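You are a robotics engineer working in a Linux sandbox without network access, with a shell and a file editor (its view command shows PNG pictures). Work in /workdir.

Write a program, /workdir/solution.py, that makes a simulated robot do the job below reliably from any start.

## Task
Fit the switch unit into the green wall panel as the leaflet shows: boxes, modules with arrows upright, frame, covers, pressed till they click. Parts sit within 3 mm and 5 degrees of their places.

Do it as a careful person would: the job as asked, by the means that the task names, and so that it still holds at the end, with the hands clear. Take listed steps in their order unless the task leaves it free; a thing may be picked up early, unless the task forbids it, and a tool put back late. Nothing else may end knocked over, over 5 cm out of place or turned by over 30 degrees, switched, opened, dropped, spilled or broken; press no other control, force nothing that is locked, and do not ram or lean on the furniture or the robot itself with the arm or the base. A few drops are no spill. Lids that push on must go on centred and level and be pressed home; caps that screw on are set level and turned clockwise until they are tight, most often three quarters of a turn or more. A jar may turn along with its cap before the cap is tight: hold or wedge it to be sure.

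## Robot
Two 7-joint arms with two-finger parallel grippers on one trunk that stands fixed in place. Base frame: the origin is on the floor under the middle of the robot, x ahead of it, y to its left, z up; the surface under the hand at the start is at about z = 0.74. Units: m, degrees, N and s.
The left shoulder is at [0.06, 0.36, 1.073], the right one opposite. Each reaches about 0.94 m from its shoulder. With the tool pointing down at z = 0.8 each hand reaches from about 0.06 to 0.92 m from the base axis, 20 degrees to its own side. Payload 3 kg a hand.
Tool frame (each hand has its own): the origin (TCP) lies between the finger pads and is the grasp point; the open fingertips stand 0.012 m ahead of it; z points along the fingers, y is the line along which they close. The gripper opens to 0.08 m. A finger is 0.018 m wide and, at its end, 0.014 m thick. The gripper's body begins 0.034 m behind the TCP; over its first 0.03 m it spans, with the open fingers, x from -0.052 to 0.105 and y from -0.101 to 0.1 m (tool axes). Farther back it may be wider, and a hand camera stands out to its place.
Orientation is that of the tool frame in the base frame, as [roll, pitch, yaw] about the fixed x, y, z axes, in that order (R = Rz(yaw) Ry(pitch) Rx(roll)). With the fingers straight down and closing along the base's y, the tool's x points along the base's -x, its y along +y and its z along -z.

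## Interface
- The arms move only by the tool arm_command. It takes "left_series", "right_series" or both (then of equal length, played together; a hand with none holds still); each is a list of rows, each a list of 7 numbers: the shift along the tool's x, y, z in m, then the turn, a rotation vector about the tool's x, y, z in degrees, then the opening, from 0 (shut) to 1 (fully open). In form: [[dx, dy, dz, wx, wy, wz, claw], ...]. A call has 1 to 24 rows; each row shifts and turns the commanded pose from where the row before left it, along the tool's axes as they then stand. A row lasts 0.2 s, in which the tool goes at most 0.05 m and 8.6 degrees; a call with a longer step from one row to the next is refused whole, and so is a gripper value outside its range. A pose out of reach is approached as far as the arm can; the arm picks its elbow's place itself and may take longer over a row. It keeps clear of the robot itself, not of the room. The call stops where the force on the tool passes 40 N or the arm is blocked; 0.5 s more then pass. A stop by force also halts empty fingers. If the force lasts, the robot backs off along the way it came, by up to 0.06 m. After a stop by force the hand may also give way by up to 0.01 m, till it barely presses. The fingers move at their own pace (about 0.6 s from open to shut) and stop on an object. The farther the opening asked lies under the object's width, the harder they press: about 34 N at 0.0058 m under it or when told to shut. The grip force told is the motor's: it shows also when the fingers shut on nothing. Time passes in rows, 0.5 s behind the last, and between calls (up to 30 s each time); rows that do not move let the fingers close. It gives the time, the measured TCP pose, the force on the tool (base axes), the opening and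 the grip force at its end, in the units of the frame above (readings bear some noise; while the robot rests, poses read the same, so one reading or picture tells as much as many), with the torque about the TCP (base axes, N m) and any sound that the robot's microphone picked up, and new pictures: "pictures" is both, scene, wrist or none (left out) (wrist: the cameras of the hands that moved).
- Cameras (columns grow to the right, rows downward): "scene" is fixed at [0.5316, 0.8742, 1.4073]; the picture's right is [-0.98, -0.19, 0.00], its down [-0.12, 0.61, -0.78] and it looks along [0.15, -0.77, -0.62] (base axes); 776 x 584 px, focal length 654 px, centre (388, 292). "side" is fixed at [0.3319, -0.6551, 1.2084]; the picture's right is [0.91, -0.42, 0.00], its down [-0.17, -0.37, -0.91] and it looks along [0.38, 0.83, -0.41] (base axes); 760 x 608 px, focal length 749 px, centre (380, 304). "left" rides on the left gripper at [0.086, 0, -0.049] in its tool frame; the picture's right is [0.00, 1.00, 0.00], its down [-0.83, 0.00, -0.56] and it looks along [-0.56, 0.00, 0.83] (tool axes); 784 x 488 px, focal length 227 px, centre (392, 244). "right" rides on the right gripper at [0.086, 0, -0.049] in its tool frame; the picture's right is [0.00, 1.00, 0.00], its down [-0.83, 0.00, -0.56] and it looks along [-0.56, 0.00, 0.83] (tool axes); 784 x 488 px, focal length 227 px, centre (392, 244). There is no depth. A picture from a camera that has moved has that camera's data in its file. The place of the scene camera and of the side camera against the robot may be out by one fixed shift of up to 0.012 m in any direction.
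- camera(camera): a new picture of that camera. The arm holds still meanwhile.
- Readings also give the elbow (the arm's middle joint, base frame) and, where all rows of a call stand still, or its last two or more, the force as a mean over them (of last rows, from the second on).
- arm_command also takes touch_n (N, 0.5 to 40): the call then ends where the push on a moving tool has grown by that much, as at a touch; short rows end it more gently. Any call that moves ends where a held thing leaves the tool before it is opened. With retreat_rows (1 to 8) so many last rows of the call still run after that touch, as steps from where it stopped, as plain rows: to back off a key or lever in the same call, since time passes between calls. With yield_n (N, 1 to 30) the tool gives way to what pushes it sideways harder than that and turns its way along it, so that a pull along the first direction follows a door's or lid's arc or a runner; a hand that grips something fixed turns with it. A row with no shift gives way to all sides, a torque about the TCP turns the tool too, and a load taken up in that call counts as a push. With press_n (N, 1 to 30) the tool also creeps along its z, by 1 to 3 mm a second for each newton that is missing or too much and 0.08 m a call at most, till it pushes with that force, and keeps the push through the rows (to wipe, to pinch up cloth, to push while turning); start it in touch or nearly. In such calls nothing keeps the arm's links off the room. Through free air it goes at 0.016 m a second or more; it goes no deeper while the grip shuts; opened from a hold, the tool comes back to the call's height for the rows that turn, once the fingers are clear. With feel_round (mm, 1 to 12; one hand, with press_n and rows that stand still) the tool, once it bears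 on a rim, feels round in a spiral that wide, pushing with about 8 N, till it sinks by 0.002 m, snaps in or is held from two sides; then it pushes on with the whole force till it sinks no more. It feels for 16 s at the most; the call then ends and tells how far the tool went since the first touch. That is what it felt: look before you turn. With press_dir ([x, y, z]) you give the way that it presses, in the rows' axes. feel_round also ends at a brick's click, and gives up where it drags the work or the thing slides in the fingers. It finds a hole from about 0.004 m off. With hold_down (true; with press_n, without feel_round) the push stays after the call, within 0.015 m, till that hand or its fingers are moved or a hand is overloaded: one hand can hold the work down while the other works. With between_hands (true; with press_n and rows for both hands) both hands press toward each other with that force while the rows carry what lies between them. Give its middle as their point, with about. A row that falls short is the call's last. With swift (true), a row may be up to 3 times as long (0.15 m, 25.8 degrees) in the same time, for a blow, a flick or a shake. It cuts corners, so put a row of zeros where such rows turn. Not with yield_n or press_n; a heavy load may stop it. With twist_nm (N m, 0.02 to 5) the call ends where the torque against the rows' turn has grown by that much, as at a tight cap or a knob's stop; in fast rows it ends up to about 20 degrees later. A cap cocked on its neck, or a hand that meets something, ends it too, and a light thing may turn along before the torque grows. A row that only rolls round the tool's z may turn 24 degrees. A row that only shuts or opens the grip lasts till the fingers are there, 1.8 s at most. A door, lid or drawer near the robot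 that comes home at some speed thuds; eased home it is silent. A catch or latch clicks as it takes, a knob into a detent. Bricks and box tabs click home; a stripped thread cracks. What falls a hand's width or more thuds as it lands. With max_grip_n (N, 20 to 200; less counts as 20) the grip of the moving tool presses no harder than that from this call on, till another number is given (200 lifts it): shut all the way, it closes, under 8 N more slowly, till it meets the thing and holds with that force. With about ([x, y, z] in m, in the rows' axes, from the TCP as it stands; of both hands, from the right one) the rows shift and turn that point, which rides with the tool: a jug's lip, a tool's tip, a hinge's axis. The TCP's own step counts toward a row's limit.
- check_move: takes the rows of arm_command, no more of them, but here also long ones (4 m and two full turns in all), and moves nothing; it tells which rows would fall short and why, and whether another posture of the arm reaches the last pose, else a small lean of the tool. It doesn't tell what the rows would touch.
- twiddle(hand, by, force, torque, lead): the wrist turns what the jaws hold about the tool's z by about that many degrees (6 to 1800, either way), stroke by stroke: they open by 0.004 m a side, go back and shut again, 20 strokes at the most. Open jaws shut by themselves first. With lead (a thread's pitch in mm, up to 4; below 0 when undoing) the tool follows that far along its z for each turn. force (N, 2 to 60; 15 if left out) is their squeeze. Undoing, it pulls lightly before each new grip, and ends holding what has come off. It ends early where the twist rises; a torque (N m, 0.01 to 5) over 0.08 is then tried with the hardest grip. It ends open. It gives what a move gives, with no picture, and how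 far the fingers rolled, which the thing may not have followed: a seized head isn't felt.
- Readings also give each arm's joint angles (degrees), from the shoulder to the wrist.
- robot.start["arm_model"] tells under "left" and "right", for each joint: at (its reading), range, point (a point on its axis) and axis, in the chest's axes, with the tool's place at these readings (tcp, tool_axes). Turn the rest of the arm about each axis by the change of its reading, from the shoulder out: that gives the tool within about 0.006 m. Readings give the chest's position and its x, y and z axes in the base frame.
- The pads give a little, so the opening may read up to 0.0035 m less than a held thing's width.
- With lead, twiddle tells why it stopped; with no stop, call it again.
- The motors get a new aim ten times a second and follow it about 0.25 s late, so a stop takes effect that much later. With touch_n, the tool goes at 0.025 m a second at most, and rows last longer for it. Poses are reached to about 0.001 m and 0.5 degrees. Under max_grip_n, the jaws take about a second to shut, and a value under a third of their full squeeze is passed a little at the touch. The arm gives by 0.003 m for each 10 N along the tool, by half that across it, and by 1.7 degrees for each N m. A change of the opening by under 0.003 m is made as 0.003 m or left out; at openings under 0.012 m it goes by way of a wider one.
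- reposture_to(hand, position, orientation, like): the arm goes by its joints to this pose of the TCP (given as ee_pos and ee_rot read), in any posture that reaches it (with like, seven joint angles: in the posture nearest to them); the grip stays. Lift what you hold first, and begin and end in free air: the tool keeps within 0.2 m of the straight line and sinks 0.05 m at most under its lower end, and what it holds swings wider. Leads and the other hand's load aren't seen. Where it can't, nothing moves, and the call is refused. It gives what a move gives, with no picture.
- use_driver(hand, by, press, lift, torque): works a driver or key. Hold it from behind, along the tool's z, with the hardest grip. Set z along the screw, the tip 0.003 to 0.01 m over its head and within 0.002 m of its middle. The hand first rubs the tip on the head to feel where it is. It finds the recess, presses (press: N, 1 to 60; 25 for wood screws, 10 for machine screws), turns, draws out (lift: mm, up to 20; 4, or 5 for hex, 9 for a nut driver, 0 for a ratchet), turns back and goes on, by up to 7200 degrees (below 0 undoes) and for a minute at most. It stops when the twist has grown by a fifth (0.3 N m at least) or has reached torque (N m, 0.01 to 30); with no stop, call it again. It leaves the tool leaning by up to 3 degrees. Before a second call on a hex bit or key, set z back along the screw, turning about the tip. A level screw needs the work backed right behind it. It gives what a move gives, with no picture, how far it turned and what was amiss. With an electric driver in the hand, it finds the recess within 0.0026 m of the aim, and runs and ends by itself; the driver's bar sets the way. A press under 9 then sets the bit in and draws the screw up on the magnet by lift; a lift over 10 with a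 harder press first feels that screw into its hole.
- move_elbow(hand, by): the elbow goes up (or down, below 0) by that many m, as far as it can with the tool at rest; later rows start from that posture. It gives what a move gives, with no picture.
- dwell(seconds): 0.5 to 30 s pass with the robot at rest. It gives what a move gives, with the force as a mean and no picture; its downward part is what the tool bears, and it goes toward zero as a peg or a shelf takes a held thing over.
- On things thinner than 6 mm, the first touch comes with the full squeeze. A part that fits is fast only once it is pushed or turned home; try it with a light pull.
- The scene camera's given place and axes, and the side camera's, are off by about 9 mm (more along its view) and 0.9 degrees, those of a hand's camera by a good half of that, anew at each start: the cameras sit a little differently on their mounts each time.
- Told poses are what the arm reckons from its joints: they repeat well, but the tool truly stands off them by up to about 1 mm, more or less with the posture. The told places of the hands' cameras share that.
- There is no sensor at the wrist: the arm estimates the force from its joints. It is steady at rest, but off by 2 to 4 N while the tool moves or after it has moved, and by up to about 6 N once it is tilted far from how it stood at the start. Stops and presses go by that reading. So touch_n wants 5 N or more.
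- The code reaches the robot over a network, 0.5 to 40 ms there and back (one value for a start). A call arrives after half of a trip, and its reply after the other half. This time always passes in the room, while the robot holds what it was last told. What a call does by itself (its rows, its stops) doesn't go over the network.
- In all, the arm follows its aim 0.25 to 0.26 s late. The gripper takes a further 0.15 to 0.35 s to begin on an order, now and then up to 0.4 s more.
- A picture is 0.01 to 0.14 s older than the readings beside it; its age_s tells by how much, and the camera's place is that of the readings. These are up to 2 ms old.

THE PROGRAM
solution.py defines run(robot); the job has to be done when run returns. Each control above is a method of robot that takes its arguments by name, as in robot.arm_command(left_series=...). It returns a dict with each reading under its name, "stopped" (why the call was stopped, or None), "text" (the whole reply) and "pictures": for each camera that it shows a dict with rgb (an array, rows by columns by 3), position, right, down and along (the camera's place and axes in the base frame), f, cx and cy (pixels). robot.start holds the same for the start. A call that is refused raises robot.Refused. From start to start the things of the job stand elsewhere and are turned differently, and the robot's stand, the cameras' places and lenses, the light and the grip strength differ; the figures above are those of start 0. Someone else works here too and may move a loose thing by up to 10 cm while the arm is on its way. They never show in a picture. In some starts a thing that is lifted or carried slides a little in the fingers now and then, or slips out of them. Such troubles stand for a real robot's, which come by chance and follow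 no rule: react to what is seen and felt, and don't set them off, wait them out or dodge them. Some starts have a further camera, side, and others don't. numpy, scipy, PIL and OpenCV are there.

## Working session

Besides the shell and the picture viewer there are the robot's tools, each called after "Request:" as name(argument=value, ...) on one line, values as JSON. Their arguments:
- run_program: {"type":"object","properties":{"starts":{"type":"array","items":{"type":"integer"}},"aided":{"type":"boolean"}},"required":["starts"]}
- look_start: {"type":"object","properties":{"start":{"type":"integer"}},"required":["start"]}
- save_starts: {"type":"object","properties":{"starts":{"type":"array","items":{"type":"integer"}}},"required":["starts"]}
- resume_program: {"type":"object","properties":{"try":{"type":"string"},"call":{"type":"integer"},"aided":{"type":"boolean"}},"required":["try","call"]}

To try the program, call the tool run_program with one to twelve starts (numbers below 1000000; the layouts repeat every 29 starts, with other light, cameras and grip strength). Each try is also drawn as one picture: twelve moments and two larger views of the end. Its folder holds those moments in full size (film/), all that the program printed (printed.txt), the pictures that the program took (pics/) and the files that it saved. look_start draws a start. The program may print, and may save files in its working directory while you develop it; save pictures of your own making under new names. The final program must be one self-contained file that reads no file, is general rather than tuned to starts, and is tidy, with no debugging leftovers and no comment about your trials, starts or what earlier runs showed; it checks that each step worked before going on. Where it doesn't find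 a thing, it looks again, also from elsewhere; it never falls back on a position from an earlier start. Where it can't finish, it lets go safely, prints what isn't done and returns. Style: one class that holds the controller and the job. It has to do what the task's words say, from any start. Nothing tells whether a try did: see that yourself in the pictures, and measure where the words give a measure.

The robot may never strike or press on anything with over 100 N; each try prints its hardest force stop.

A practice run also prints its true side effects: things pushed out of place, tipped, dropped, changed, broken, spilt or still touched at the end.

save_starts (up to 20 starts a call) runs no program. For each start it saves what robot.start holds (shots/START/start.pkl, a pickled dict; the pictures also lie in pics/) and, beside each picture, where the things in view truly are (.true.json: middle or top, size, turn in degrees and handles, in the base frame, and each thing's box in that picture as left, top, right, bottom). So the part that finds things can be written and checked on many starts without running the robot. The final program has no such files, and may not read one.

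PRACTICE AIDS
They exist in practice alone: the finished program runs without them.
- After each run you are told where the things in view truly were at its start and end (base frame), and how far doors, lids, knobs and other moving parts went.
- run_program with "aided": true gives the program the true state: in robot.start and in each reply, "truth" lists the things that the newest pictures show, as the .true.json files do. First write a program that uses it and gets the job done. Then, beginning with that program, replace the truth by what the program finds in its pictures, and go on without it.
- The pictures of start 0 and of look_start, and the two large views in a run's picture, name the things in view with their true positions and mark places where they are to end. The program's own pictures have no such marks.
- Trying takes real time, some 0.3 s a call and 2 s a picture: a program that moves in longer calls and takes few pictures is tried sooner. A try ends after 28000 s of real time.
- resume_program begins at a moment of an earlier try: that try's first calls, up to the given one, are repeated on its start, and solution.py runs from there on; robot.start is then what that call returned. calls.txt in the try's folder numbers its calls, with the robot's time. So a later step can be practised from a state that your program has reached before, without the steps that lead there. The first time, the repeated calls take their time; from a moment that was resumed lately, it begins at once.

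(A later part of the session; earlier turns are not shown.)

```bash
cd /workdir && cat src/3_vision.py && cat dev/base.py
```

```text
    # ------------------------------------------------------------ pictures

    def keep_view(self, hand, picture):
        """Store a hand's picture with the pose it was taken from and its colours relative to the wood."""
        rgb = np.asarray(picture["rgb"], np.float32)
        logs = np.log(cv2.GaussianBlur(rgb, (0, 0), 0.7) + 4)
        tone = np.dstack([logs[..., 0] - logs[..., 1], logs[..., 2] - logs[..., 1], logs[..., 1]])
        some = tone[::4, ::4].reshape(-1, 3)
        warm = some[(abs(some[:, 0] - 0.22) < 0.16) & (abs(some[:, 1] + 0.42) < 0.2) & (some[:, 2] > 4)]
        if len(warm) > 2000 or hand not in self.wood:
            self.wood[hand] = np.median(warm, axis=0) if len(warm) else np.array([0.21, -0.38, 4.9])
        self.view = Record(hand=hand, tool=self.tool(hand), opening=self.opening(hand), held=self.held,
                           image=np.log(rgb + 40), tone=(tone - self.wood[hand]).astype(np.float32), slopes=None,
                           f=picture["f"], centre=np.array([picture["cx"], picture["cy"]]) - 0.5)
        return self.view

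    def eye(self, view):
        return view.tool @ self.mount[view.hand]

    def project(self, view, points):
        """Pixels of points in the base frame, and whether each lies in the picture."""
        local = apply(inv(self.eye(view)), points)
        pixels = local[..., :2] / np.maximum(local[..., 2:], 1.0) * view.f + view.centre
        inside = (local[..., 2] > 15) & ((pixels > 4) & (pixels < np.array(view.image.shape[1::-1]) - 5)).all(-1)
        return pixels, inside

    @staticmethod
    def sample(image, pixels, method=cv2.INTER_LINEAR):
        flat = pixels.reshape(-1, 2).clip(-9, 9999).astype(np.float32)
        block = np.resize(flat, (len(flat) // 1000 + 1, 1000, 2))
        values = cv2.remap(image, block[..., 0], block[..., 1], method, borderMode=cv2.BORDER_REPLICATE)
        return values.reshape(-1, image.shape[2])[:len(flat)].reshape(*pixels.shape[:-1], -1)

    def tones(self, view, points):
        """Redness, blueness and brightness (logarithms, against the wood) at points in the base frame."""
        return np.moveaxis(self.sample(view.tone, self.project(view, points)[0]), -1, 0)

    @staticmethod
    def in_hand(view):
        """The solids of the hand that a picture shows, in the base frame."""
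        solids = [cuboid((-40, -110, -110), (45, 110, -31))]
        for side in (1, -1):
            for inner, outer, back, front in ((-1, 15, -14, 13.5), (1, 29, -40, -6)):
                ys = sorted(side * (view.opening / 2 + offset) for offset in (inner, outer))
                solids.append(cuboid((-11, ys[0], back), (11.5, ys[1], front)))
        return move_solids(view.tool, solids)

    def seen(self, view, points, solids=()):
        return self.project(view, points)[1] & ~hidden(points, self.eye(view)[:3, 3], [*solids, *self.in_hand(view)])

    def visible_edges(self, view, model, pose, others):
        solids = [*move_solids(pose, model.solids), *others]
        return model.edges[self.seen(view, apply(pose, model.edges[:, :3]), solids)]

    def normals(self, view, edges, poses):
        """Pixels of edge samples, the picture's direction across each edge, and whether they are in view."""
        pixels, inside = self.project(view, apply(poses, edges[:, :3]))
        along = self.project(view, apply(poses, edges[:, :3] + 0.1 * edges[:, 3:]))[0] - pixels
        along /= norm(along, axis=-1, keepdims=True) + 1e-9
        return pixels, along[..., ::-1] * (1, -1), inside

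    def trace(self, view, edges, pose, reach):
        """For each edge sample: its normal, the signed way in pixels to the picture's edge, and that edge's weight."""
        pixels, normal, inside = self.normals(view, edges, pose)
        steps = np.arange(-reach - 1, reach + 1.1, 0.5)
        line = pixels[:, None] + steps[:, None] * normal[:, None]
        beside = normal[:, None, ::-1] * (0.8, -0.8)
        profile = self.sample(view.image, np.array([line - beside, line, line + beside]), cv2.INTER_CUBIC).mean(0)
        change = np.exp(profile[:, 3:]) - np.exp(profile[:, :-3])
        change /= np.exp(profile).mean((1, 2))[:, None, None]
        grey = change.mean(-1, keepdims=True)
        slope, steps = norm(grey + 2 * (change - grey), axis=-1), steps[:-3] + 0.75
        before, here, after = slope[:, :-2], slope[:, 1:-1], slope[:, 2:]
        merit = ((here >= before) & (here > after)) * np.sqrt(here) * np.exp(-(steps[1:-1] / reach) ** 2)
        rows, best = np.arange(len(edges)), merit.argmax(1)
        a, b, c = before[rows, best], here[rows, best], after[rows, best]
        way = steps[1:-1][best] + 0.25 * np.clip((a - c) / np.minimum(a - 2 * b + c, -1e-6), -2, 2)
        return normal, way, (merit[rows, best] > 0) * inside * np.clip((b - 0.04) / 0.12, 0, 1)

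    def rates(self, view, pose, points, normal):
        """How many pixels each sample moves across its edge per unit twist of the pose that carries it."""
        to_eye = inv(self.eye(view)) @ pose
        local = apply(to_eye, points)
        push = np.c_[normal, -(normal * local[:, :2]).sum(1) / local[:, 2]] * view.f / local[:, 2:]
        own = push @ to_eye[:3, :3]
        return np.c_[own, np.radians(np.cross(points, own))], -np.c_[push, np.radians(np.cross(local, push))]

    def fit(self, views, model, pose, spread=FREE, reaches=(5, 4, 3, 2, 2, 1.5), others=(), calibrate=False):
        """Draw a model's edges onto those of the pictures; optionally adjust the camera's mount as well."""
        hand, first = views[0].hand, pose
        stiffness = 1 / np.r_[spread, [20, 20, 20, 3, 3, 3] if calibrate else [1e-6] * 6] ** 2
        for number, reach in enumerate(reaches):
            if number % 3 == 0:
                shown = [self.visible_edges(view, model, pose, others) for view in views]
            rows, ways, weights = [np.zeros((0, 12))], [np.zeros(0)], [np.zeros(0)]
            for view, edges in zip(views, shown):
                if len(edges):
                    normal, way, weight = self.trace(view, edges, pose, reach)
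                    rows.append(np.hstack(self.rates(view, pose, edges[:, :3], normal)))
                    ways.append(way)
                    weights.append(weight)
            rows, ways, weights = np.vstack(rows), np.concatenate(ways), np.concatenate(weights)
            offset, step = np.r_[untwist(inv(first) @ pose), untwist(inv(CAMERA) @ self.mount[hand])], np.zeros(12)
            offset[6:] *= calibrate
            for scale in (1.0, 0.4, 0.25):
                trusted = rows.T * weights / (1 + ((ways - rows @ step) / (scale * reach)) ** 2)
                step = np.linalg.solve(trusted @ rows + np.diag(stiffness), trusted @ ways - stiffness * offset)
            pose = pose @ twist(step[:6])
            if calibrate:
                self.mount[hand] = self.mount[hand] @ twist(step[6:])
        return pose

    def match(self, view, model, pose, others=()):
        """The share of a model's visible edges that the picture shows where they should be."""
        edges = self.visible_edges(view, model, pose, others)
        if len(edges) < 0.2 * len(model.edges):
            return 0.0
        _, way, weight = self.trace(view, edges, pose, 2)
        return float(np.mean(weight * np.exp(-(way / 0.9) ** 2)))

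    def rank(self, view, model, poses, others=()):
        """Many guesses for a pose, sorted by how much contrast lies across the model's edges."""
        if view.slopes is None:
            grey = view.image.mean(-1, keepdims=True)
            image = cv2.GaussianBlur(grey + 2 * (view.image - grey), (0, 0), 0.8)
            dx, dy = cv2.Sobel(image, -1, 1, 0, scale=1 / 8), cv2.Sobel(image, -1, 0, 1, scale=1 / 8)
            xx, xy, yy = (dx * dx).sum(-1), (dx * dy).sum(-1), (dy * dy).sum(-1)
            view.slopes = cv2.GaussianBlur(np.dstack([xx - yy, 2 * xy]) / (xx + yy + 0.004)[..., None], (0, 0), 1.3)
        poses = np.array(poses)
        edges = self.visible_edges(view, model, poses[len(poses) // 2], others)
        if not len(edges):
            return poses
        pixels, normal, inside = self.normals(view, edges[::len(edges) // 70 + 1], poses)
        doubled = np.stack([normal[..., 0] ** 2 - normal[..., 1] ** 2, 2 * normal[..., 0] * normal[..., 1]], -1)
        return poses[np.argsort(-((self.sample(view.slopes, pixels) * doubled).sum(-1) * inside).sum(-1))]

    # ------------------------------------------------------------ finding things

    @staticmethod
    def colours(red, blue, light):
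        green = (red < -0.2) & (blue < 0.2) & (blue > -0.1) & (light > -0.5)
        azure = blue - red > 0.85
        plain = (red < -0.06) & (blue > 0.15) & ~green & ~azure
        return Record(green=green, blue=azure, plain=plain, orange=(red > 0.3) & (blue < -0.1),
                      red=(red > 0.3) & (blue >= -0.1), black=plain & (light < -0.55), white=plain & (light > -0.35),
                      wood=(abs(red) < 0.13) & (abs(blue + 0.05) < 0.19))

    def plan_view(self, view, z, cell=3.0):
        """The picture laid flat on the level z around the camera: its points and their colours."""
        x, y, height = self.eye(view)[:3, 3]
        radius = 1.9 * (height - z)
        span = np.arange(-radius, radius, cell)
        points = np.dstack([*np.meshgrid(x + span, y + span, indexing="ij"), np.full((len(span),) * 2, z)])
        shown = self.seen(view, points.reshape(-1, 3)).reshape(points.shape[:2])
        shown &= norm(points[..., :2] - (x, y), axis=-1) < radius
        colours = self.colours(*self.tones(view, points))
        return points, Record(**{name: mask & shown for name, mask in vars(colours).items()})

    def blobs(self, view, family):
        """Points on the sight lines to patches that have the colour and size of a family of parts."""
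        points, colours = self.plan_view(view, TABLE + 35)
        masks = {"box": [(colours.orange, 70)], "cover": [(colours.white, 50)], "frame": [(colours.plain, 85)],
                 "module": [(colours.red, 42), (colours.blue, 42), (colours.black, 42)]}[family]
        found = []
        for mask, size in masks:
            mask = mask.astype(np.float32)
            inner, outer = (cv2.GaussianBlur(mask, (0, 0), size / 3 * share) for share in (0.3, 0.75))
            response = inner - outer
            peaks = (response == cv2.dilate(response, np.ones((9, 9)))) & (response > 0.12)
            found += zip(response[peaks], points[peaks])
        return [point for _, point in sorted(found, key=lambda item: -item[0])]

    def fit_blob(self, view, family, point):
        """The best pose of a part of the family near a sight line: first lying flat, then tilted."""
        model, eye = SHAPES[family], self.eye(view)[:3, 3]
        spins = {"box": [0], "frame": range(0, 180, 6)}.get(family, range(0, 90, 9))
        offsets = grid(np.arange(-15, 16, 3), np.arange(-15, 16, 3), [0])
        if family == "frame":
            offsets = grid(np.arange(-21, 22, 3.5), np.arange(-91, 92, 3.5), [0])
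        floors = [TABLE + 12, TABLE]
        if clearance(point[None], self.solids_of(self.panel)) < 70:
            floors.append(self.panel.pose[2, 3] + 6)
        best = (0.0, None)
        tilts = [(0, 0)] + [(19 * np.cos(t), 19 * np.sin(t)) for t in np.radians(range(0, 360, 60))]
        for tilt, floor in product(tilts[:1] if family == "frame" else tilts, floors):
            if any(tilt) and (best[0] > 0.72 or best[0] < 0.2 or floor == TABLE):
                continue
            middle = eye + (point - eye) * (floor + (model.high - 1.5 * model.low) / 1.5 - eye[2]) / (point[2] - eye[2])
            guesses = np.array([shift(*middle[:2], floor - model.low - 4 * any(tilt)) @ turn(*tilt) @ turn(z=spin) for spin in spins])
            guesses = (guesses[:, None] @ np.array([shift(*offset) for offset in offsets])).reshape(-1, 4, 4)
            pose = self.fit([view], model, self.rank(view, model, guesses)[0], (10, 10, 10, 12, 12, 20))
            best = max(best, (self.match(view, model, pose), pose), key=lambda item: item[0])
        return best

    def identify(self, view, family, pose):
        """Tell from its face which module or cover this is and turn its pose upright; None if it is neither."""
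        def face(spin, xs, ys, z):
            return self.tones(view, apply(pose @ turn(z=spin), grid(xs, ys, [z])))

        if family == "module":
            def arrow(spin):
                lettering, blank = (face(spin, xs, np.r_[-15:-6, 7:16], 12)[2].mean() for xs in (range(-15, -10), range(11, 17)))
                return lettering + face(spin, [13, 14], [-1, 0, 1], 12)[2].mean() - 2 * blank

            spin = max(range(0, 360, 90), key=arrow)
            red, blue, _ = np.median(face(spin, range(6, 16, 2), [-14, -11, 11, 14], 12), axis=1)
            name = "socket" if red > 0.2 else "dimmer" if blue - red > 0.8 else "switch"
            return (name + " module", pose @ turn(z=spin)) if arrow(spin) > 0.25 else None
        if family == "cover":
            marks = {spin: np.sort(face(spin, np.arange(-21, -12), np.arange(-6, 7), 3)[0])[-25:].mean() for spin in range(0, 360, 90)}
            spin = max(marks, key=marks.get)
            if marks[spin] - np.median(list(marks.values())) > 0.2:
                return "rocker cover", pose @ turn(z=spin)
            spots = {spin: np.sort(face(spin, range(-3, 4), range(7, 13), 0.5)[2])[:6].mean() for spin in range(0, 360, 90)}
            middle = np.median(face(0, range(-12, 13, 3), range(-12, 13, 3), 0.5)[2])
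            for spin in (0, 90):
                if max(spots[spin], spots[spin + 180]) < min(middle, spots[spin + 90], spots[(spin + 270) % 360]) - 0.3:
                    return "socket cover", pose @ turn(z=spin)
            return "knob cover", pose
        return family, pose

    def detect(self, view, families):
        """All loose parts of these families that a picture shows."""
        found = []
        for family in families:
            for point in self.blobs(view, family)[:7]:
                if self.leaflet is not None and clearance(point[None], move_solids(self.leaflet, LEAFLET)) < 0:
                    continue
                score, pose = self.fit_blob(view, family, point)
                named = self.identify(view, family, pose) if score > 0.35 else None
                if named:
                    model = SHAPES[named[0]]
                    pose = self.fit([view], model, named[1], reaches=(3, 2, 2, 1.5))
                    part = Record(name=named[0], pose=pose, score=self.match(view, model, pose), views=[view])
                    if part.score > 0.45 and -15 < pose[2, 3] + model.low - TABLE < 130:
                        found.append(part)
        return found
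import numpy as np, os, sys, pickle, time
from scipy.spatial.transform import Rotation as Rot
DOWN=np.diag([-1.,1,-1])
def Rz(a): return Rot.from_euler('z',a,degrees=True).as_matrix()
def Ry(a): return Rot.from_euler('y',a,degrees=True).as_matrix()
def Rx(a): return Rot.from_euler('x',a,degrees=True).as_matrix()
CAMP=np.array([.086,0,-.049]); CAMA=np.array([-.5628,0,.8266])
class C:
    def __init__(s,r):
        s.r=r; s.last=r.start; s.claw={h:min(1,r.start[h+'_opening']/.08) for h in('left','right')}; s.log=[]; s.cmd={h:s.pose(h) for h in('left','right')}
    def pose(s,h): return np.array(s.last[h+'_ee_pos']),Rot.from_euler('xyz',s.last[h+'_ee_rot'],degrees=True).as_matrix()
    def say(s,h,tag=''):
        L=s.last
        extra=[l for l in L['text'].split('\n') if not l.startswith(('time','left','right','chest'))]
        print(tag,h,'t',L['time'],L[h+'_ee_pos'],L[h+'_ee_rot'],'F',L[h+'_force'],'M',L[h+'_moment'],'op',L[h+'_opening'],'gf',L[h+'_grip_force'],(L['stopped'] or '')[:50],[e[:200] for e in extra if not e.startswith('stopped')])
    def rows(s,h,rows,**k):
        s.last=s.r.arm_command(**{h+'_series':rows},**k)
        p,R=s.cmd[h]
        for r in rows: p=p+R@r[:3]; R=R@Rot.from_rotvec(r[3:6],degrees=True).as_matrix()
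        s.cmd[h]=(s.pose(h)[0],R) if s.last['stopped'] else (p,R)
        return s.last
    def go(s,h,p,R,step=.035,**k):
        p0,R0=s.cmd[h]; p=np.array(p,float)
        w=Rot.from_matrix(R0.T@R).as_rotvec()
        n=int(max(1,np.ceil(np.linalg.norm(p-p0)/step),np.ceil(np.degrees(np.linalg.norm(w))/8)))
        rows=[];Rc=R0
        for i in range(n):
            rows.append([*(Rc.T@(p-p0)/n),*np.degrees(w/n),s.claw[h]]); Rc=Rc@Rot.from_rotvec(w/n).as_matrix()
        for i in range(0,n,24):
            s.rows(h,rows[i:i+24],**k)
        s.say(h,'go '+str(p.round(4)))
    def grip(s,h,w,**k):
        s.claw[h]=w/.08; s.rows(h,[[0]*6+[s.claw[h]]]*2,**k); s.say(h,'grip %.3f'%w)
    def shot(s,h,tag=''):
        r=s.r.camera(camera=h); s.log.append(dict(tag=tag,hand=h,pic=r['pictures'][h],truth=r.get('truth'),read={k:v for k,v in s.last.items() if k not in('pictures','truth')})); return r
    def look(s,h,target,R,d,tag=''):
        s.go(h,np.array(target)-R@(CAMP+CAMA*d),R); s.shot(h,tag)
    def truth(s,name=''):
        r=s.r.camera(camera='scene')
        T=[t for t in r['truth'] if name in t['name']]
        for t in T: print('   TRUE',t['name'],t['centre'],t['yaw'],t['tilt'],t['foot_top_z'])
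        return T
    def save(s): pickle.dump(s.log,open('log.pkl','wb'))

    def push(s,h,fmax=32):
        for i in range(14):
            p,R=s.cmd[h]; s.rows(h,[[*(R.T@[0,0,-.002]),0,0,0,s.claw[h]]]); s.say(h,'  push')
            if 'heard' in s.last['text'] or s.last[h+'_force'][2]>fmax or s.last['stopped']: break
```

```bash
cd /workdir && cat solution.py; cat shots/0/pics/000_scene.true.json | head -80; python3 -c "
import pickle
L=pickle.load(open('runs/004_start1/log.pkl','rb'))
for i,e in enumerate(L): print(i,e['tag'],e['hand'],e['read'][e['hand']+'_ee_pos'],e['read'][e['hand']+'_ee_rot'], [t['name'] for t in e['truth'] or []])
print(L[0]['read'].keys()); print(L[0]['pic'].keys())
print(L[0]['read']['text'])
"
```

```text
import sys; sys.path.insert(0,'/workdir/dev')
from base import *
def cover(c,h,n,y,k,depth,px=.551,py=.002):
    c.grip(h,.075)
    t=c.truth(n)[0]; b=t['centre']
    c.go(h,[b[0],b[1],.88],DOWN)
    t=c.truth(n)[0]; b=t['centre']; yaw=t['yaw']+90
    R=Rz(yaw-k)@DOWN
    c.go(h,[b[0],b[1],.81],R); c.shot(h,'pre')
    c.go(h,[b[0],b[1],.764+.012-depth],R,touch_n=8)
    c.grip(h,0,max_grip_n=40); c.shot(h,'grip')
    c.go(h,[b[0],b[1],.875],R); R=Rz(-k)@DOWN
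    c.go(h,[px,py+y,.866],R); c.shot(h,'held')
    c.go(h,[px,py+y,.83],R,touch_n=6); c.shot(h,'in'); c.truth(n)
    c.grip(h,.062); c.go(h,[px,py+y,.87],R); c.shot(h,'free'); c.truth(n)
    c.grip(h,0); c.go(h,[px,py+y,.84],R,touch_n=6)
    c.push(h); c.truth(n); c.truth('frame')
    c.go(h,[px,py+y,.89],R); c.shot(h,'done')
def run(robot):
    c=C(robot); h='right'; R=Rz(180)@DOWN
    c.grip(h,.057); c.go(h,[.551,.002,.87],R); c.go(h,[.551,.002,.842],R); c.push(h); c.go(h,[.551,.002,.89],R)
    c.go(h,[.6,-.2,.92],Rz(90)@DOWN)
    cover(c,h,'knob',0,90,.007)
    c.go(h,[.45,-.4,1.05],DOWN)
    cover(c,'left','socket cover',-.071,90,.007)
    cover(c,'left','rocker',.071,90,.007)
    c.save()
{"time_s": 0.0, "things": [{"name": "grey triple frame", "centre": [0.8, 0.15, 0.764], "size": [0.222, 0.08, 0.009], "yaw": -90.0, "tilt": 0, "foot_top_z": [0.76, 0.769], "box": [255, 267, 348, 369]}, {"name": "orange cavity box", "centre": [0.625, 0.367, 0.775], "size": [0.071, 0.071, 0.047], "yaw": -90.0, "tilt": 0, "foot_top_z": [0.752, 0.799], "box": [360, 400, 418, 467]}, {"name": "orange cavity box", "centre": [0.625, 0.47, 0.775], "size": [0.071, 0.071, 0.047], "yaw": -90.0, "tilt": 0, "foot_top_z": [0.752, 0.799], "box": [338, 467, 403, 542]}, {"name": "orange cavity box", "centre": [0.73, 0.367, 0.775], "size": [0.071, 0.071, 0.047], "yaw": -90.0, "tilt": 0, "foot_top_z": [0.752, 0.799], "box": [278, 388, 335, 453]}, {"name": "black switch module", "centre": [0.609, -0.202, 0.772], "size": [0.07, 0.07, 0.04], "yaw": -23.0, "tilt": 0, "foot_top_z": [0.752, 0.792], "box": [430, 191, 480, 222]}, {"name": "rocker cover", "centre": [0.714, 0.467, 0.761], "size": [0.055, 0.055, 0.018], "yaw": 44.0, "tilt": 0, "foot_top_z": [0.752, 0.769], "box": [265, 469, 329, 531]}, {"name": "blue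 dimmer module", "centre": [0.822, -0.08, 0.772], "size": [0.07, 0.07, 0.04], "yaw": -157.0, "tilt": 0, "foot_top_z": [0.752, 0.792], "box": [309, 213, 352, 245]}, {"name": "knob cover", "centre": [0.815, -0.207, 0.764], "size": [0.055, 0.055, 0.024], "yaw": 23.0, "tilt": 0, "foot_top_z": [0.752, 0.776], "box": [336, 189, 368, 212]}, {"name": "red socket module", "centre": [0.586, -0.067, 0.772], "size": [0.07, 0.07, 0.04], "yaw": 38.0, "tilt": 0, "foot_top_z": [0.752, 0.792], "box": [432, 229, 488, 264]}, {"name": "socket cover", "centre": [0.815, 0.32, 0.761], "size": [0.055, 0.055, 0.019], "yaw": -90.0, "tilt": 0, "foot_top_z": [0.752, 0.771], "box": [231, 374, 284, 415]}, {"name": "green wall panel", "centre": [0.65, 0.15, 0.784], "size": [0.3, 0.12, 0.064], "yaw": -90.0, "tilt": 0, "foot_top_z": [0.752, 0.816], "box": [335, 239, 454, 410]}, {"name": "switch kit board", "centre": [0.71, 0.15, 0.75], "size": [0.76, 0.28, 0.02], "yaw": -90.0, "tilt": 0, "foot_top_z": [0.74, 0.76], "box": [165, 200, 476, 580]}]}0 panel left [0.5231, -0.0002, 0.9317] [179.9, 0.1, 180.0] ['grey triple frame', 'orange cavity box', 'orange cavity box', 'orange cavity box', 'black switch module', 'rocker cover', 'blue dimmer module', 'knob cover', 'red socket module', 'socket cover', 'green wall panel', 'switch kit board', 'switch unit leaflet']
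1 panel left [0.5758, 0.0001, 0.896] [-179.9, -20.2, 180.0] ['grey triple frame', 'orange cavity box', 'orange cavity box', 'orange cavity box', 'black switch module', 'rocker cover', 'blue dimmer module', 'knob cover', 'red socket module', 'socket cover', 'green wall panel', 'switch kit board', 'switch unit leaflet']
2 panel left [0.5658, -0.0, 0.9827] [179.9, -24.7, -179.8] ['grey triple frame', 'orange cavity box', 'orange cavity box', 'orange cavity box', 'black switch module', 'rocker cover', 'blue dimmer module', 'knob cover', 'red socket module', 'socket cover', 'green wall panel', 'switch kit board', 'switch unit leaflet']
3 panel left [0.5527, 0.0038, 0.9348] [179.7, -15.1, -120.0] ['grey triple frame', 'orange cavity box', 'orange cavity box', 'orange cavity box', 'black switch module', 'rocker cover', 'blue dimmer module', 'knob cover', 'red socket module', 'socket cover', 'green wall panel', 'switch kit board', 'switch unit leaflet']
4 panel left [0.5497, -0.0062, 0.935] [-180.0, -10.2, -90.0] ['grey triple frame', 'orange cavity box', 'orange cavity box', 'orange cavity box', 'black switch module', 'rocker cover', 'blue dimmer module', 'knob cover', 'red socket module', 'socket cover', 'green wall panel', 'switch kit board', 'switch unit leaflet']
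5 panel left [0.5095, -0.023, 0.9257] [179.8, 10.2, -150.2] ['grey triple frame', 'orange cavity box', 'orange cavity box', 'orange cavity box', 'black switch module', 'rocker cover', 'blue dimmer module', 'knob cover', 'red socket module', 'socket cover', 'green wall panel', 'switch kit board', 'switch unit leaflet']
6 panel left [0.5523, -0.0031, 0.9342] [-179.7, -14.8, 120.1] ['grey triple frame', 'orange cavity box', 'orange cavity box', 'orange cavity box', 'black switch module', 'rocker cover', 'blue dimmer module', 'knob cover', 'red socket module', 'socket cover', 'green wall panel', 'switch kit board', 'switch unit leaflet']
7 panel left [0.5485, -0.0044, 0.9363] [179.9, -15.4, 69.8] ['grey triple frame', 'orange cavity box', 'orange cavity box', 'orange cavity box', 'black switch module', 'rocker cover', 'blue dimmer module', 'knob cover', 'red socket module', 'socket cover', 'green wall panel', 'switch kit board', 'switch unit leaflet']
8 fingers left [0.5485, -0.0043, 0.9363] [-179.8, -15.0, 69.8] ['grey triple frame', 'orange cavity box', 'orange cavity box', 'orange cavity box', 'black switch module', 'rocker cover', 'blue dimmer module', 'knob cover', 'red socket module', 'socket cover', 'green wall panel', 'switch kit board', 'switch unit leaflet']
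9 fingers left [0.5485, -0.0043, 0.9363] [-179.8, -15.0, 69.8] ['grey triple frame', 'orange cavity box', 'orange cavity box', 'orange cavity box', 'black switch module', 'rocker cover', 'blue dimmer module', 'knob cover', 'red socket module', 'socket cover', 'green wall panel', 'switch kit board', 'switch unit leaflet']
10 fingers left [0.5485, -0.0043, 0.9363] [-179.8, -15.0, 69.8] ['grey triple frame', 'orange cavity box', 'orange cavity box', 'orange cavity box', 'black switch module', 'rocker cover', 'blue dimmer module', 'knob cover', 'red socket module', 'socket cover', 'green wall panel', 'switch kit board', 'switch unit leaflet']
11 fingers left [0.5485, -0.0043, 0.9363] [-179.8, -15.0, 69.8] ['grey triple frame', 'orange cavity box', 'orange cavity box', 'orange cavity box', 'black switch module', 'rocker cover', 'blue dimmer module', 'knob cover', 'red socket module', 'socket cover', 'green wall panel', 'switch kit board', 'switch unit leaflet']
12 fingers left [0.5486, -0.0041, 0.9361] [180.0, -15.3, 69.9] ['grey triple frame', 'orange cavity box', 'orange cavity box', 'orange cavity box', 'black switch module', 'rocker cover', 'blue dimmer module', 'knob cover', 'red socket module', 'socket cover', 'green wall panel', 'switch kit board', 'switch unit leaflet']
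13 frame left [0.7145, -0.0004, 0.8602] [-179.7, -15.2, -179.8] ['grey triple frame', 'orange cavity box', 'orange cavity box', 'orange cavity box', 'black switch module', 'rocker cover', 'blue dimmer module', 'knob cover', 'red socket module', 'socket cover', 'switch kit board', 'green wall panel', 'switch unit leaflet']
14 frame left [0.7017, 0.0006, 0.8441] [-179.8, -0.1, 179.7] ['grey triple frame', 'orange cavity box', 'orange cavity box', 'orange cavity box', 'black switch module', 'rocker cover', 'blue dimmer module', 'knob cover', 'red socket module', 'socket cover', 'switch kit board', 'green wall panel', 'switch unit leaflet']
15 frame left [0.7129, 0.0073, 0.8421] [180.0, -9.7, -149.6] ['grey triple frame', 'orange cavity box', 'orange cavity box', 'orange cavity box', 'black switch module', 'rocker cover', 'blue dimmer module', 'knob cover', 'red socket module', 'socket cover', 'switch kit board', 'green wall panel', 'switch unit leaflet']
16 frame left [0.7091, 0.0121, 0.8432] [179.8, -10.1, -129.9] ['grey triple frame', 'orange cavity box', 'orange cavity box', 'orange cavity box', 'black switch module', 'rocker cover', 'blue dimmer module', 'knob cover', 'red socket module', 'socket cover', 'switch kit board', 'green wall panel', 'switch unit leaflet']
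17 socketc left [0.7536, 0.1814, 0.8613] [-179.9, -15.1, 179.7] ['grey triple frame', 'orange cavity box', 'orange cavity box', 'orange cavity box', 'black switch module', 'rocker cover', 'blue dimmer module', 'knob cover', 'red socket module', 'socket cover', 'switch kit board', 'green wall panel', 'switch unit leaflet']
18 socketc left [0.7404, 0.1814, 0.8456] [-179.8, 0.2, -179.8] ['grey triple frame', 'orange cavity box', 'orange cavity box', 'orange cavity box', 'black switch module', 'rocker cover', 'blue dimmer module', 'knob cover', 'red socket module', 'socket cover', 'switch kit board', 'green wall panel', 'switch unit leaflet']
19 socketc left [0.7493, 0.1709, 0.8442] [-179.9, -10.1, 129.9] ['grey triple frame', 'orange cavity box', 'orange cavity box', 'orange cavity box', 'black switch module', 'rocker cover', 'blue dimmer module', 'knob cover', 'red socket module', 'socket cover', 'switch kit board', 'green wall panel', 'switch unit leaflet']
20 socketc left [0.7487, 0.1933, 0.8437] [180.0, -10.1, -129.7] ['grey triple frame', 'orange cavity box', 'orange cavity box', 'orange cavity box', 'black switch module', 'rocker cover', 'blue dimmer module', 'knob cover', 'red socket module', 'socket cover', 'switch kit board', 'green wall panel', 'switch unit leaflet']
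21 rocker left [0.7318, 0.3229, 0.8615] [179.8, -15.1, 179.6] ['grey triple frame', 'orange cavity box', 'orange cavity box', 'orange cavity box', 'black switch module', 'rocker cover', 'blue dimmer module', 'knob cover', 'red socket module', 'socket cover', 'switch kit board', 'green wall panel']
22 rocker left [0.7186, 0.3229, 0.8451] [-179.8, -0.1, -179.7] ['grey triple frame', 'orange cavity box', 'orange cavity box', 'orange cavity box', 'black switch module', 'rocker cover', 'blue dimmer module', 'knob cover', 'red socket module', 'socket cover', 'switch kit board', 'green wall panel']
23 rocker left [0.7274, 0.3111, 0.844] [179.7, -9.8, 129.8] ['grey triple frame', 'orange cavity box', 'orange cavity box', 'orange cavity box', 'black switch module', 'rocker cover', 'blue dimmer module', 'knob cover', 'red socket module', 'socket cover', 'switch kit board', 'green wall panel']
24 rocker left [0.7271, 0.3336, 0.8433] [179.8, -9.8, -129.8] ['grey triple frame', 'orange cavity box', 'orange cavity box', 'orange cavity box', 'black switch module', 'rocker cover', 'blue dimmer module', 'knob cover', 'red socket module', 'socket cover', 'switch kit board', 'green wall panel']
25 box left [0.5391, 0.3204, 0.8903] [-179.9, -15.0, -180.0] ['grey triple frame', 'orange cavity box', 'orange cavity box', 'orange cavity box', 'black switch module', 'rocker cover', 'blue dimmer module', 'knob cover', 'red socket module', 'socket cover', 'green wall panel', 'switch kit board']
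26 box left [0.5268, 0.3191, 0.8748] [-179.9, 0.0, 179.7] ['grey triple frame', 'orange cavity box', 'orange cavity box', 'orange cavity box', 'black switch module', 'rocker cover', 'blue dimmer module', 'knob cover', 'red socket module', 'socket cover', 'green wall panel', 'switch kit board']
27 box left [0.5345, 0.3093, 0.8732] [180.0, -9.8, 130.1] ['grey triple frame', 'orange cavity box', 'orange cavity box', 'orange cavity box', 'black switch module', 'rocker cover', 'blue dimmer module', 'knob cover', 'red socket module', 'socket cover', 'green wall panel', 'switch kit board']
28 box left [0.5346, 0.3312, 0.8737] [179.7, -10.0, -129.6] ['grey triple frame', 'orange cavity box', 'orange cavity box', 'orange cavity box', 'black switch module', 'rocker cover', 'blue dimmer module', 'knob cover', 'red socket module', 'socket cover', 'green wall panel', 'switch kit board']
29 panel right [0.5222, -0.0009, 0.9312] [-179.8, -0.1, 179.9] ['grey triple frame', 'orange cavity box', 'orange cavity box', 'orange cavity box', 'black switch module', 'rocker cover', 'blue dimmer module', 'knob cover', 'red socket module', 'socket cover', 'green wall panel', 'switch kit board', 'switch unit leaflet']
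30 panel right [0.5752, 0.0003, 0.8959] [180.0, -19.9, -179.7] ['grey triple frame', 'orange cavity box', 'orange cavity box', 'orange cavity box', 'black switch module', 'rocker cover', 'blue dimmer module', 'knob cover', 'red socket module', 'socket cover', 'green wall panel', 'switch kit board', 'switch unit leaflet']
31 panel right [0.5668, -0.0004, 0.9824] [179.8, -24.9, 179.8] ['grey triple frame', 'orange cavity box', 'orange cavity box', 'orange cavity box', 'black switch module', 'rocker cover', 'blue dimmer module', 'knob cover', 'red socket module', 'socket cover', 'green wall panel', 'switch kit board', 'switch unit leaflet']
32 panel right [0.5526, 0.0045, 0.9351] [180.0, -14.9, -119.6] ['grey triple frame', 'orange cavity box', 'orange cavity box', 'orange cavity box', 'black switch module', 'rocker cover', 'blue dimmer module', 'knob cover', 'red socket module', 'socket cover', 'green wall panel', 'switch kit board', 'switch unit leaflet']
33 panel right [0.5521, -0.0065, 0.9359] [179.6, -9.9, -70.2] ['grey triple frame', 'orange cavity box', 'orange cavity box', 'orange cavity box', 'black switch module', 'rocker cover', 'blue dimmer module', 'knob cover', 'red socket module', 'socket cover', 'green wall panel', 'switch kit board', 'switch unit leaflet']
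34 panel right [0.5097, -0.0227, 0.925] [-179.8, 10.1, -150.2] ['grey triple frame', 'orange cavity box', 'orange cavity box', 'orange cavity box', 'black switch module', 'rocker cover', 'blue dimmer module', 'knob cover', 'red socket module', 'socket cover', 'green wall panel', 'switch kit board', 'switch unit leaflet']
35 panel right [0.5522, -0.0035, 0.9357] [180.0, -15.1, 120.3] ['grey triple frame', 'orange cavity box', 'orange cavity box', 'orange cavity box', 'black switch module', 'rocker cover', 'blue dimmer module', 'knob cover', 'red socket module', 'socket cover', 'green wall panel', 'switch kit board', 'switch unit leaflet']
36 panel right [0.5506, -0.0041, 0.9357] [-180.0, -14.8, 89.8] ['grey triple frame', 'orange cavity box', 'orange cavity box', 'orange cavity box', 'black switch module', 'rocker cover', 'blue dimmer module', 'knob cover', 'red socket module', 'socket cover', 'green wall panel', 'switch kit board', 'switch unit leaflet']
37 fingers right [0.5506, -0.0044, 0.9348] [-180.0, -14.9, 89.8] ['grey triple frame', 'orange cavity box', 'orange cavity box', 'orange cavity box', 'black switch module', 'rocker cover', 'blue dimmer module', 'knob cover', 'red socket module', 'socket cover', 'green wall panel', 'switch kit board', 'switch unit leaflet']
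38 fingers right [0.5506, -0.0044, 0.9348] [-180.0, -14.9, 89.8] ['grey triple frame', 'orange cavity box', 'orange cavity box', 'orange cavity box', 'black switch module', 'rocker cover', 'blue dimmer module', 'knob cover', 'red socket module', 'socket cover', 'green wall panel', 'switch kit board', 'switch unit leaflet']
39 fingers right [0.5506, -0.0043, 0.9348] [-180.0, -14.9, 89.8] ['grey triple frame', 'orange cavity box', 'orange cavity box', 'orange cavity box', 'black switch module', 'rocker cover', 'blue dimmer module', 'knob cover', 'red socket module', 'socket cover', 'green wall panel', 'switch kit board', 'switch unit leaflet']
40 fingers right [0.5506, -0.0044, 0.9348] [-180.0, -14.9, 89.8] ['grey triple frame', 'orange cavity box', 'orange cavity box', 'orange cavity box', 'black switch module', 'rocker cover', 'blue dimmer module', 'knob cover', 'red socket module', 'socket cover', 'green wall panel', 'switch kit board', 'switch unit leaflet']
41 fingers right [0.5506, -0.0044, 0.9348] [-180.0, -14.9, 89.8] ['grey triple frame', 'orange cavity box', 'orange cavity box', 'orange cavity box', 'black switch module', 'rocker cover', 'blue dimmer module', 'knob cover', 'red socket module', 'socket cover', 'green wall panel', 'switch kit board', 'switch unit leaflet']
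42 socket right [0.4621, -0.2003, 0.8278] [180.0, -25.1, 179.9] ['grey triple frame', 'orange cavity box', 'orange cavity box', 'orange cavity box', 'black switch module', 'rocker cover', 'blue dimmer module', 'knob cover', 'red socket module', 'socket cover', 'green wall panel', 'switch kit board']
43 socket right [0.4138, -0.1993, 0.8541] [-179.8, 9.9, -179.9] ['grey triple frame', 'orange cavity box', 'orange cavity box', 'orange cavity box', 'black switch module', 'rocker cover', 'blue dimmer module', 'knob cover', 'red socket module', 'socket cover', 'green wall panel', 'switch kit board']
44 socket right [0.4382, -0.2135, 0.8445] [-179.7, -9.9, 129.8] ['grey triple frame', 'orange cavity box', 'orange cavity box', 'orange cavity box', 'black switch module', 'rocker cover', 'blue dimmer module', 'knob cover', 'red socket module', 'socket cover', 'green wall panel', 'switch kit board']
45 socket right [0.4381, -0.1842, 0.8444] [179.8, -9.9, -129.8] ['grey triple frame', 'orange cavity box', 'orange cavity box', 'orange cavity box', 'black switch module', 'rocker cover', 'blue dimmer module', 'knob cover', 'red socket module', 'socket cover', 'green wall panel', 'switch kit board']
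46 switch right [0.5392, -0.3032, 0.8377] [-179.7, -25.1, 179.9] ['grey triple frame', 'orange cavity box', 'orange cavity box', 'orange cavity box', 'black switch module', 'rocker cover', 'blue dimmer module', 'knob cover', 'red socket module', 'socket cover', 'green wall panel', 'switch kit board', 'switch unit leaflet']
47 switch right [0.4911, -0.3028, 0.8645] [179.8, 9.9, 179.9] ['grey triple frame', 'orange cavity box', 'orange cavity box', 'orange cavity box', 'black switch module', 'rocker cover', 'blue dimmer module', 'knob cover', 'red socket module', 'socket cover', 'green wall panel', 'switch kit board']
48 switch right [0.5151, -0.3166, 0.8542] [-179.8, -9.9, 129.6] ['grey triple frame', 'orange cavity box', 'orange cavity box', 'orange cavity box', 'black switch module', 'rocker cover', 'blue dimmer module', 'knob cover', 'red socket module', 'socket cover', 'green wall panel', 'switch kit board']
49 switch right [0.5153, -0.2889, 0.8549] [-179.9, -9.9, -129.8] ['grey triple frame', 'orange cavity box', 'orange cavity box', 'orange cavity box', 'black switch module', 'rocker cover', 'blue dimmer module', 'knob cover', 'red socket module', 'socket cover', 'green wall panel', 'switch kit board', 'switch unit leaflet']
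50 dimmer right [0.7342, -0.2096, 0.8371] [-179.7, -25.3, 179.8] ['grey triple frame', 'orange cavity box', 'orange cavity box', 'orange cavity box', 'black switch module', 'rocker cover', 'blue dimmer module', 'knob cover', 'red socket module', 'socket cover', 'switch unit leaflet', 'switch kit board', 'green wall panel']
51 dimmer right [0.6874, -0.21, 0.8651] [179.9, 10.2, -180.0] ['grey triple frame', 'orange cavity box', 'orange cavity box', 'orange cavity box', 'black switch module', 'rocker cover', 'blue dimmer module', 'knob cover', 'red socket module', 'socket cover', 'switch kit board', 'switch unit leaflet', 'green wall panel']
52 dimmer right [0.7104, -0.2239, 0.8553] [-179.9, -10.3, 129.8] ['grey triple frame', 'orange cavity box', 'orange cavity box', 'orange cavity box', 'black switch module', 'rocker cover', 'blue dimmer module', 'knob cover', 'red socket module', 'socket cover', 'switch unit leaflet', 'switch kit board', 'green wall panel']
53 dimmer right [0.7118, -0.1955, 0.8543] [179.9, -10.0, -129.8] ['grey triple frame', 'orange cavity box', 'orange cavity box', 'orange cavity box', 'black switch module', 'rocker cover', 'blue dimmer module', 'knob cover', 'red socket module', 'socket cover', 'switch unit leaflet', 'switch kit board', 'green wall panel']
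54 knob right [0.7319, -0.3324, 0.8179] [-179.8, -24.7, 179.8] ['grey triple frame', 'orange cavity box', 'orange cavity box', 'orange cavity box', 'black switch module', 'rocker cover', 'blue dimmer module', 'knob cover', 'red socket module', 'socket cover', 'switch unit leaflet', 'switch kit board', 'green wall panel']
55 knob right [0.6838, -0.3322, 0.8447] [-179.9, 9.8, 179.7] ['grey triple frame', 'orange cavity box', 'orange cavity box', 'orange cavity box', 'black switch module', 'rocker cover', 'blue dimmer module', 'knob cover', 'red socket module', 'socket cover', 'switch unit leaflet', 'switch kit board', 'green wall panel']
56 knob right [0.7084, -0.3454, 0.8351] [179.6, -9.9, 130.1] ['grey triple frame', 'orange cavity box', 'orange cavity box', 'orange cavity box', 'black switch module', 'rocker cover', 'blue dimmer module', 'knob cover', 'red socket module', 'socket cover', 'switch unit leaflet', 'switch kit board', 'green wall panel']
57 knob right [0.7081, -0.3179, 0.8349] [179.8, -10.3, -129.7] ['grey triple frame', 'orange cavity box', 'orange cavity box', 'orange cavity box', 'black switch module', 'rocker cover', 'blue dimmer module', 'knob cover', 'red socket module', 'socket cover', 'switch unit leaflet', 'switch kit board', 'green wall panel']
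dict_keys(['stopped', 'text', 'time', 'left_ee_pos', 'left_ee_rot', 'left_force', 'left_moment', 'left_opening', 'left_grip_force', 'left_joint angles', 'left_elbow', 'right_ee_pos', 'right_ee_rot', 'right_force', 'right_moment', 'right_opening', 'right_grip_force', 'right_joint angles', 'right_elbow', "left joints allow a turn about the tool's z of", 'chest position', 'chest axes'])
dict_keys(['position', 'right', 'down', 'along', 'f', 'cx', 'cy', 'age_s', 'rgb'])
time: 3.1
left_ee_pos: [0.5231, -0.0002, 0.9317]
left_ee_rot: [179.9, 0.1, 180.0]
left_force: [-1.0, 2.1, 0.6]
left_moment: [-0.2, -0.06, 0.17]
left_opening: 0.08
left_grip_force: 0.1
left_joint angles: [28.1, 16.8, 10.1, 118.5, -4.3, 45.0, 40.8]
left_elbow: [0.202, 0.2681, 1.3521]
right_ee_pos: [0.4501, -0.3994, 1.0503]
right_ee_rot: [-180.0, 0.0, -180.0]
right_force: [1.8, 0.2, 0.5]
right_moment: [-0.04, -0.07, 0.14]
right_opening: 0.08
right_grip_force: 0.1
right_joint angles: [-1.5, -26.1, -4.2, 148.4, -2.2, 57.7, -4.0]
right_elbow: [-0.0049, -0.364, 1.3928]
left joints allow a turn about the tool's z of: [280.0, -80.0]
chest position: [0.0001, 0.0001, 1.0728]
chest axes: [[1.0, 0.0, 0.0], [0.0, 1.0, -0.0001], [0.0, 0.0001, 1.0]]
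```

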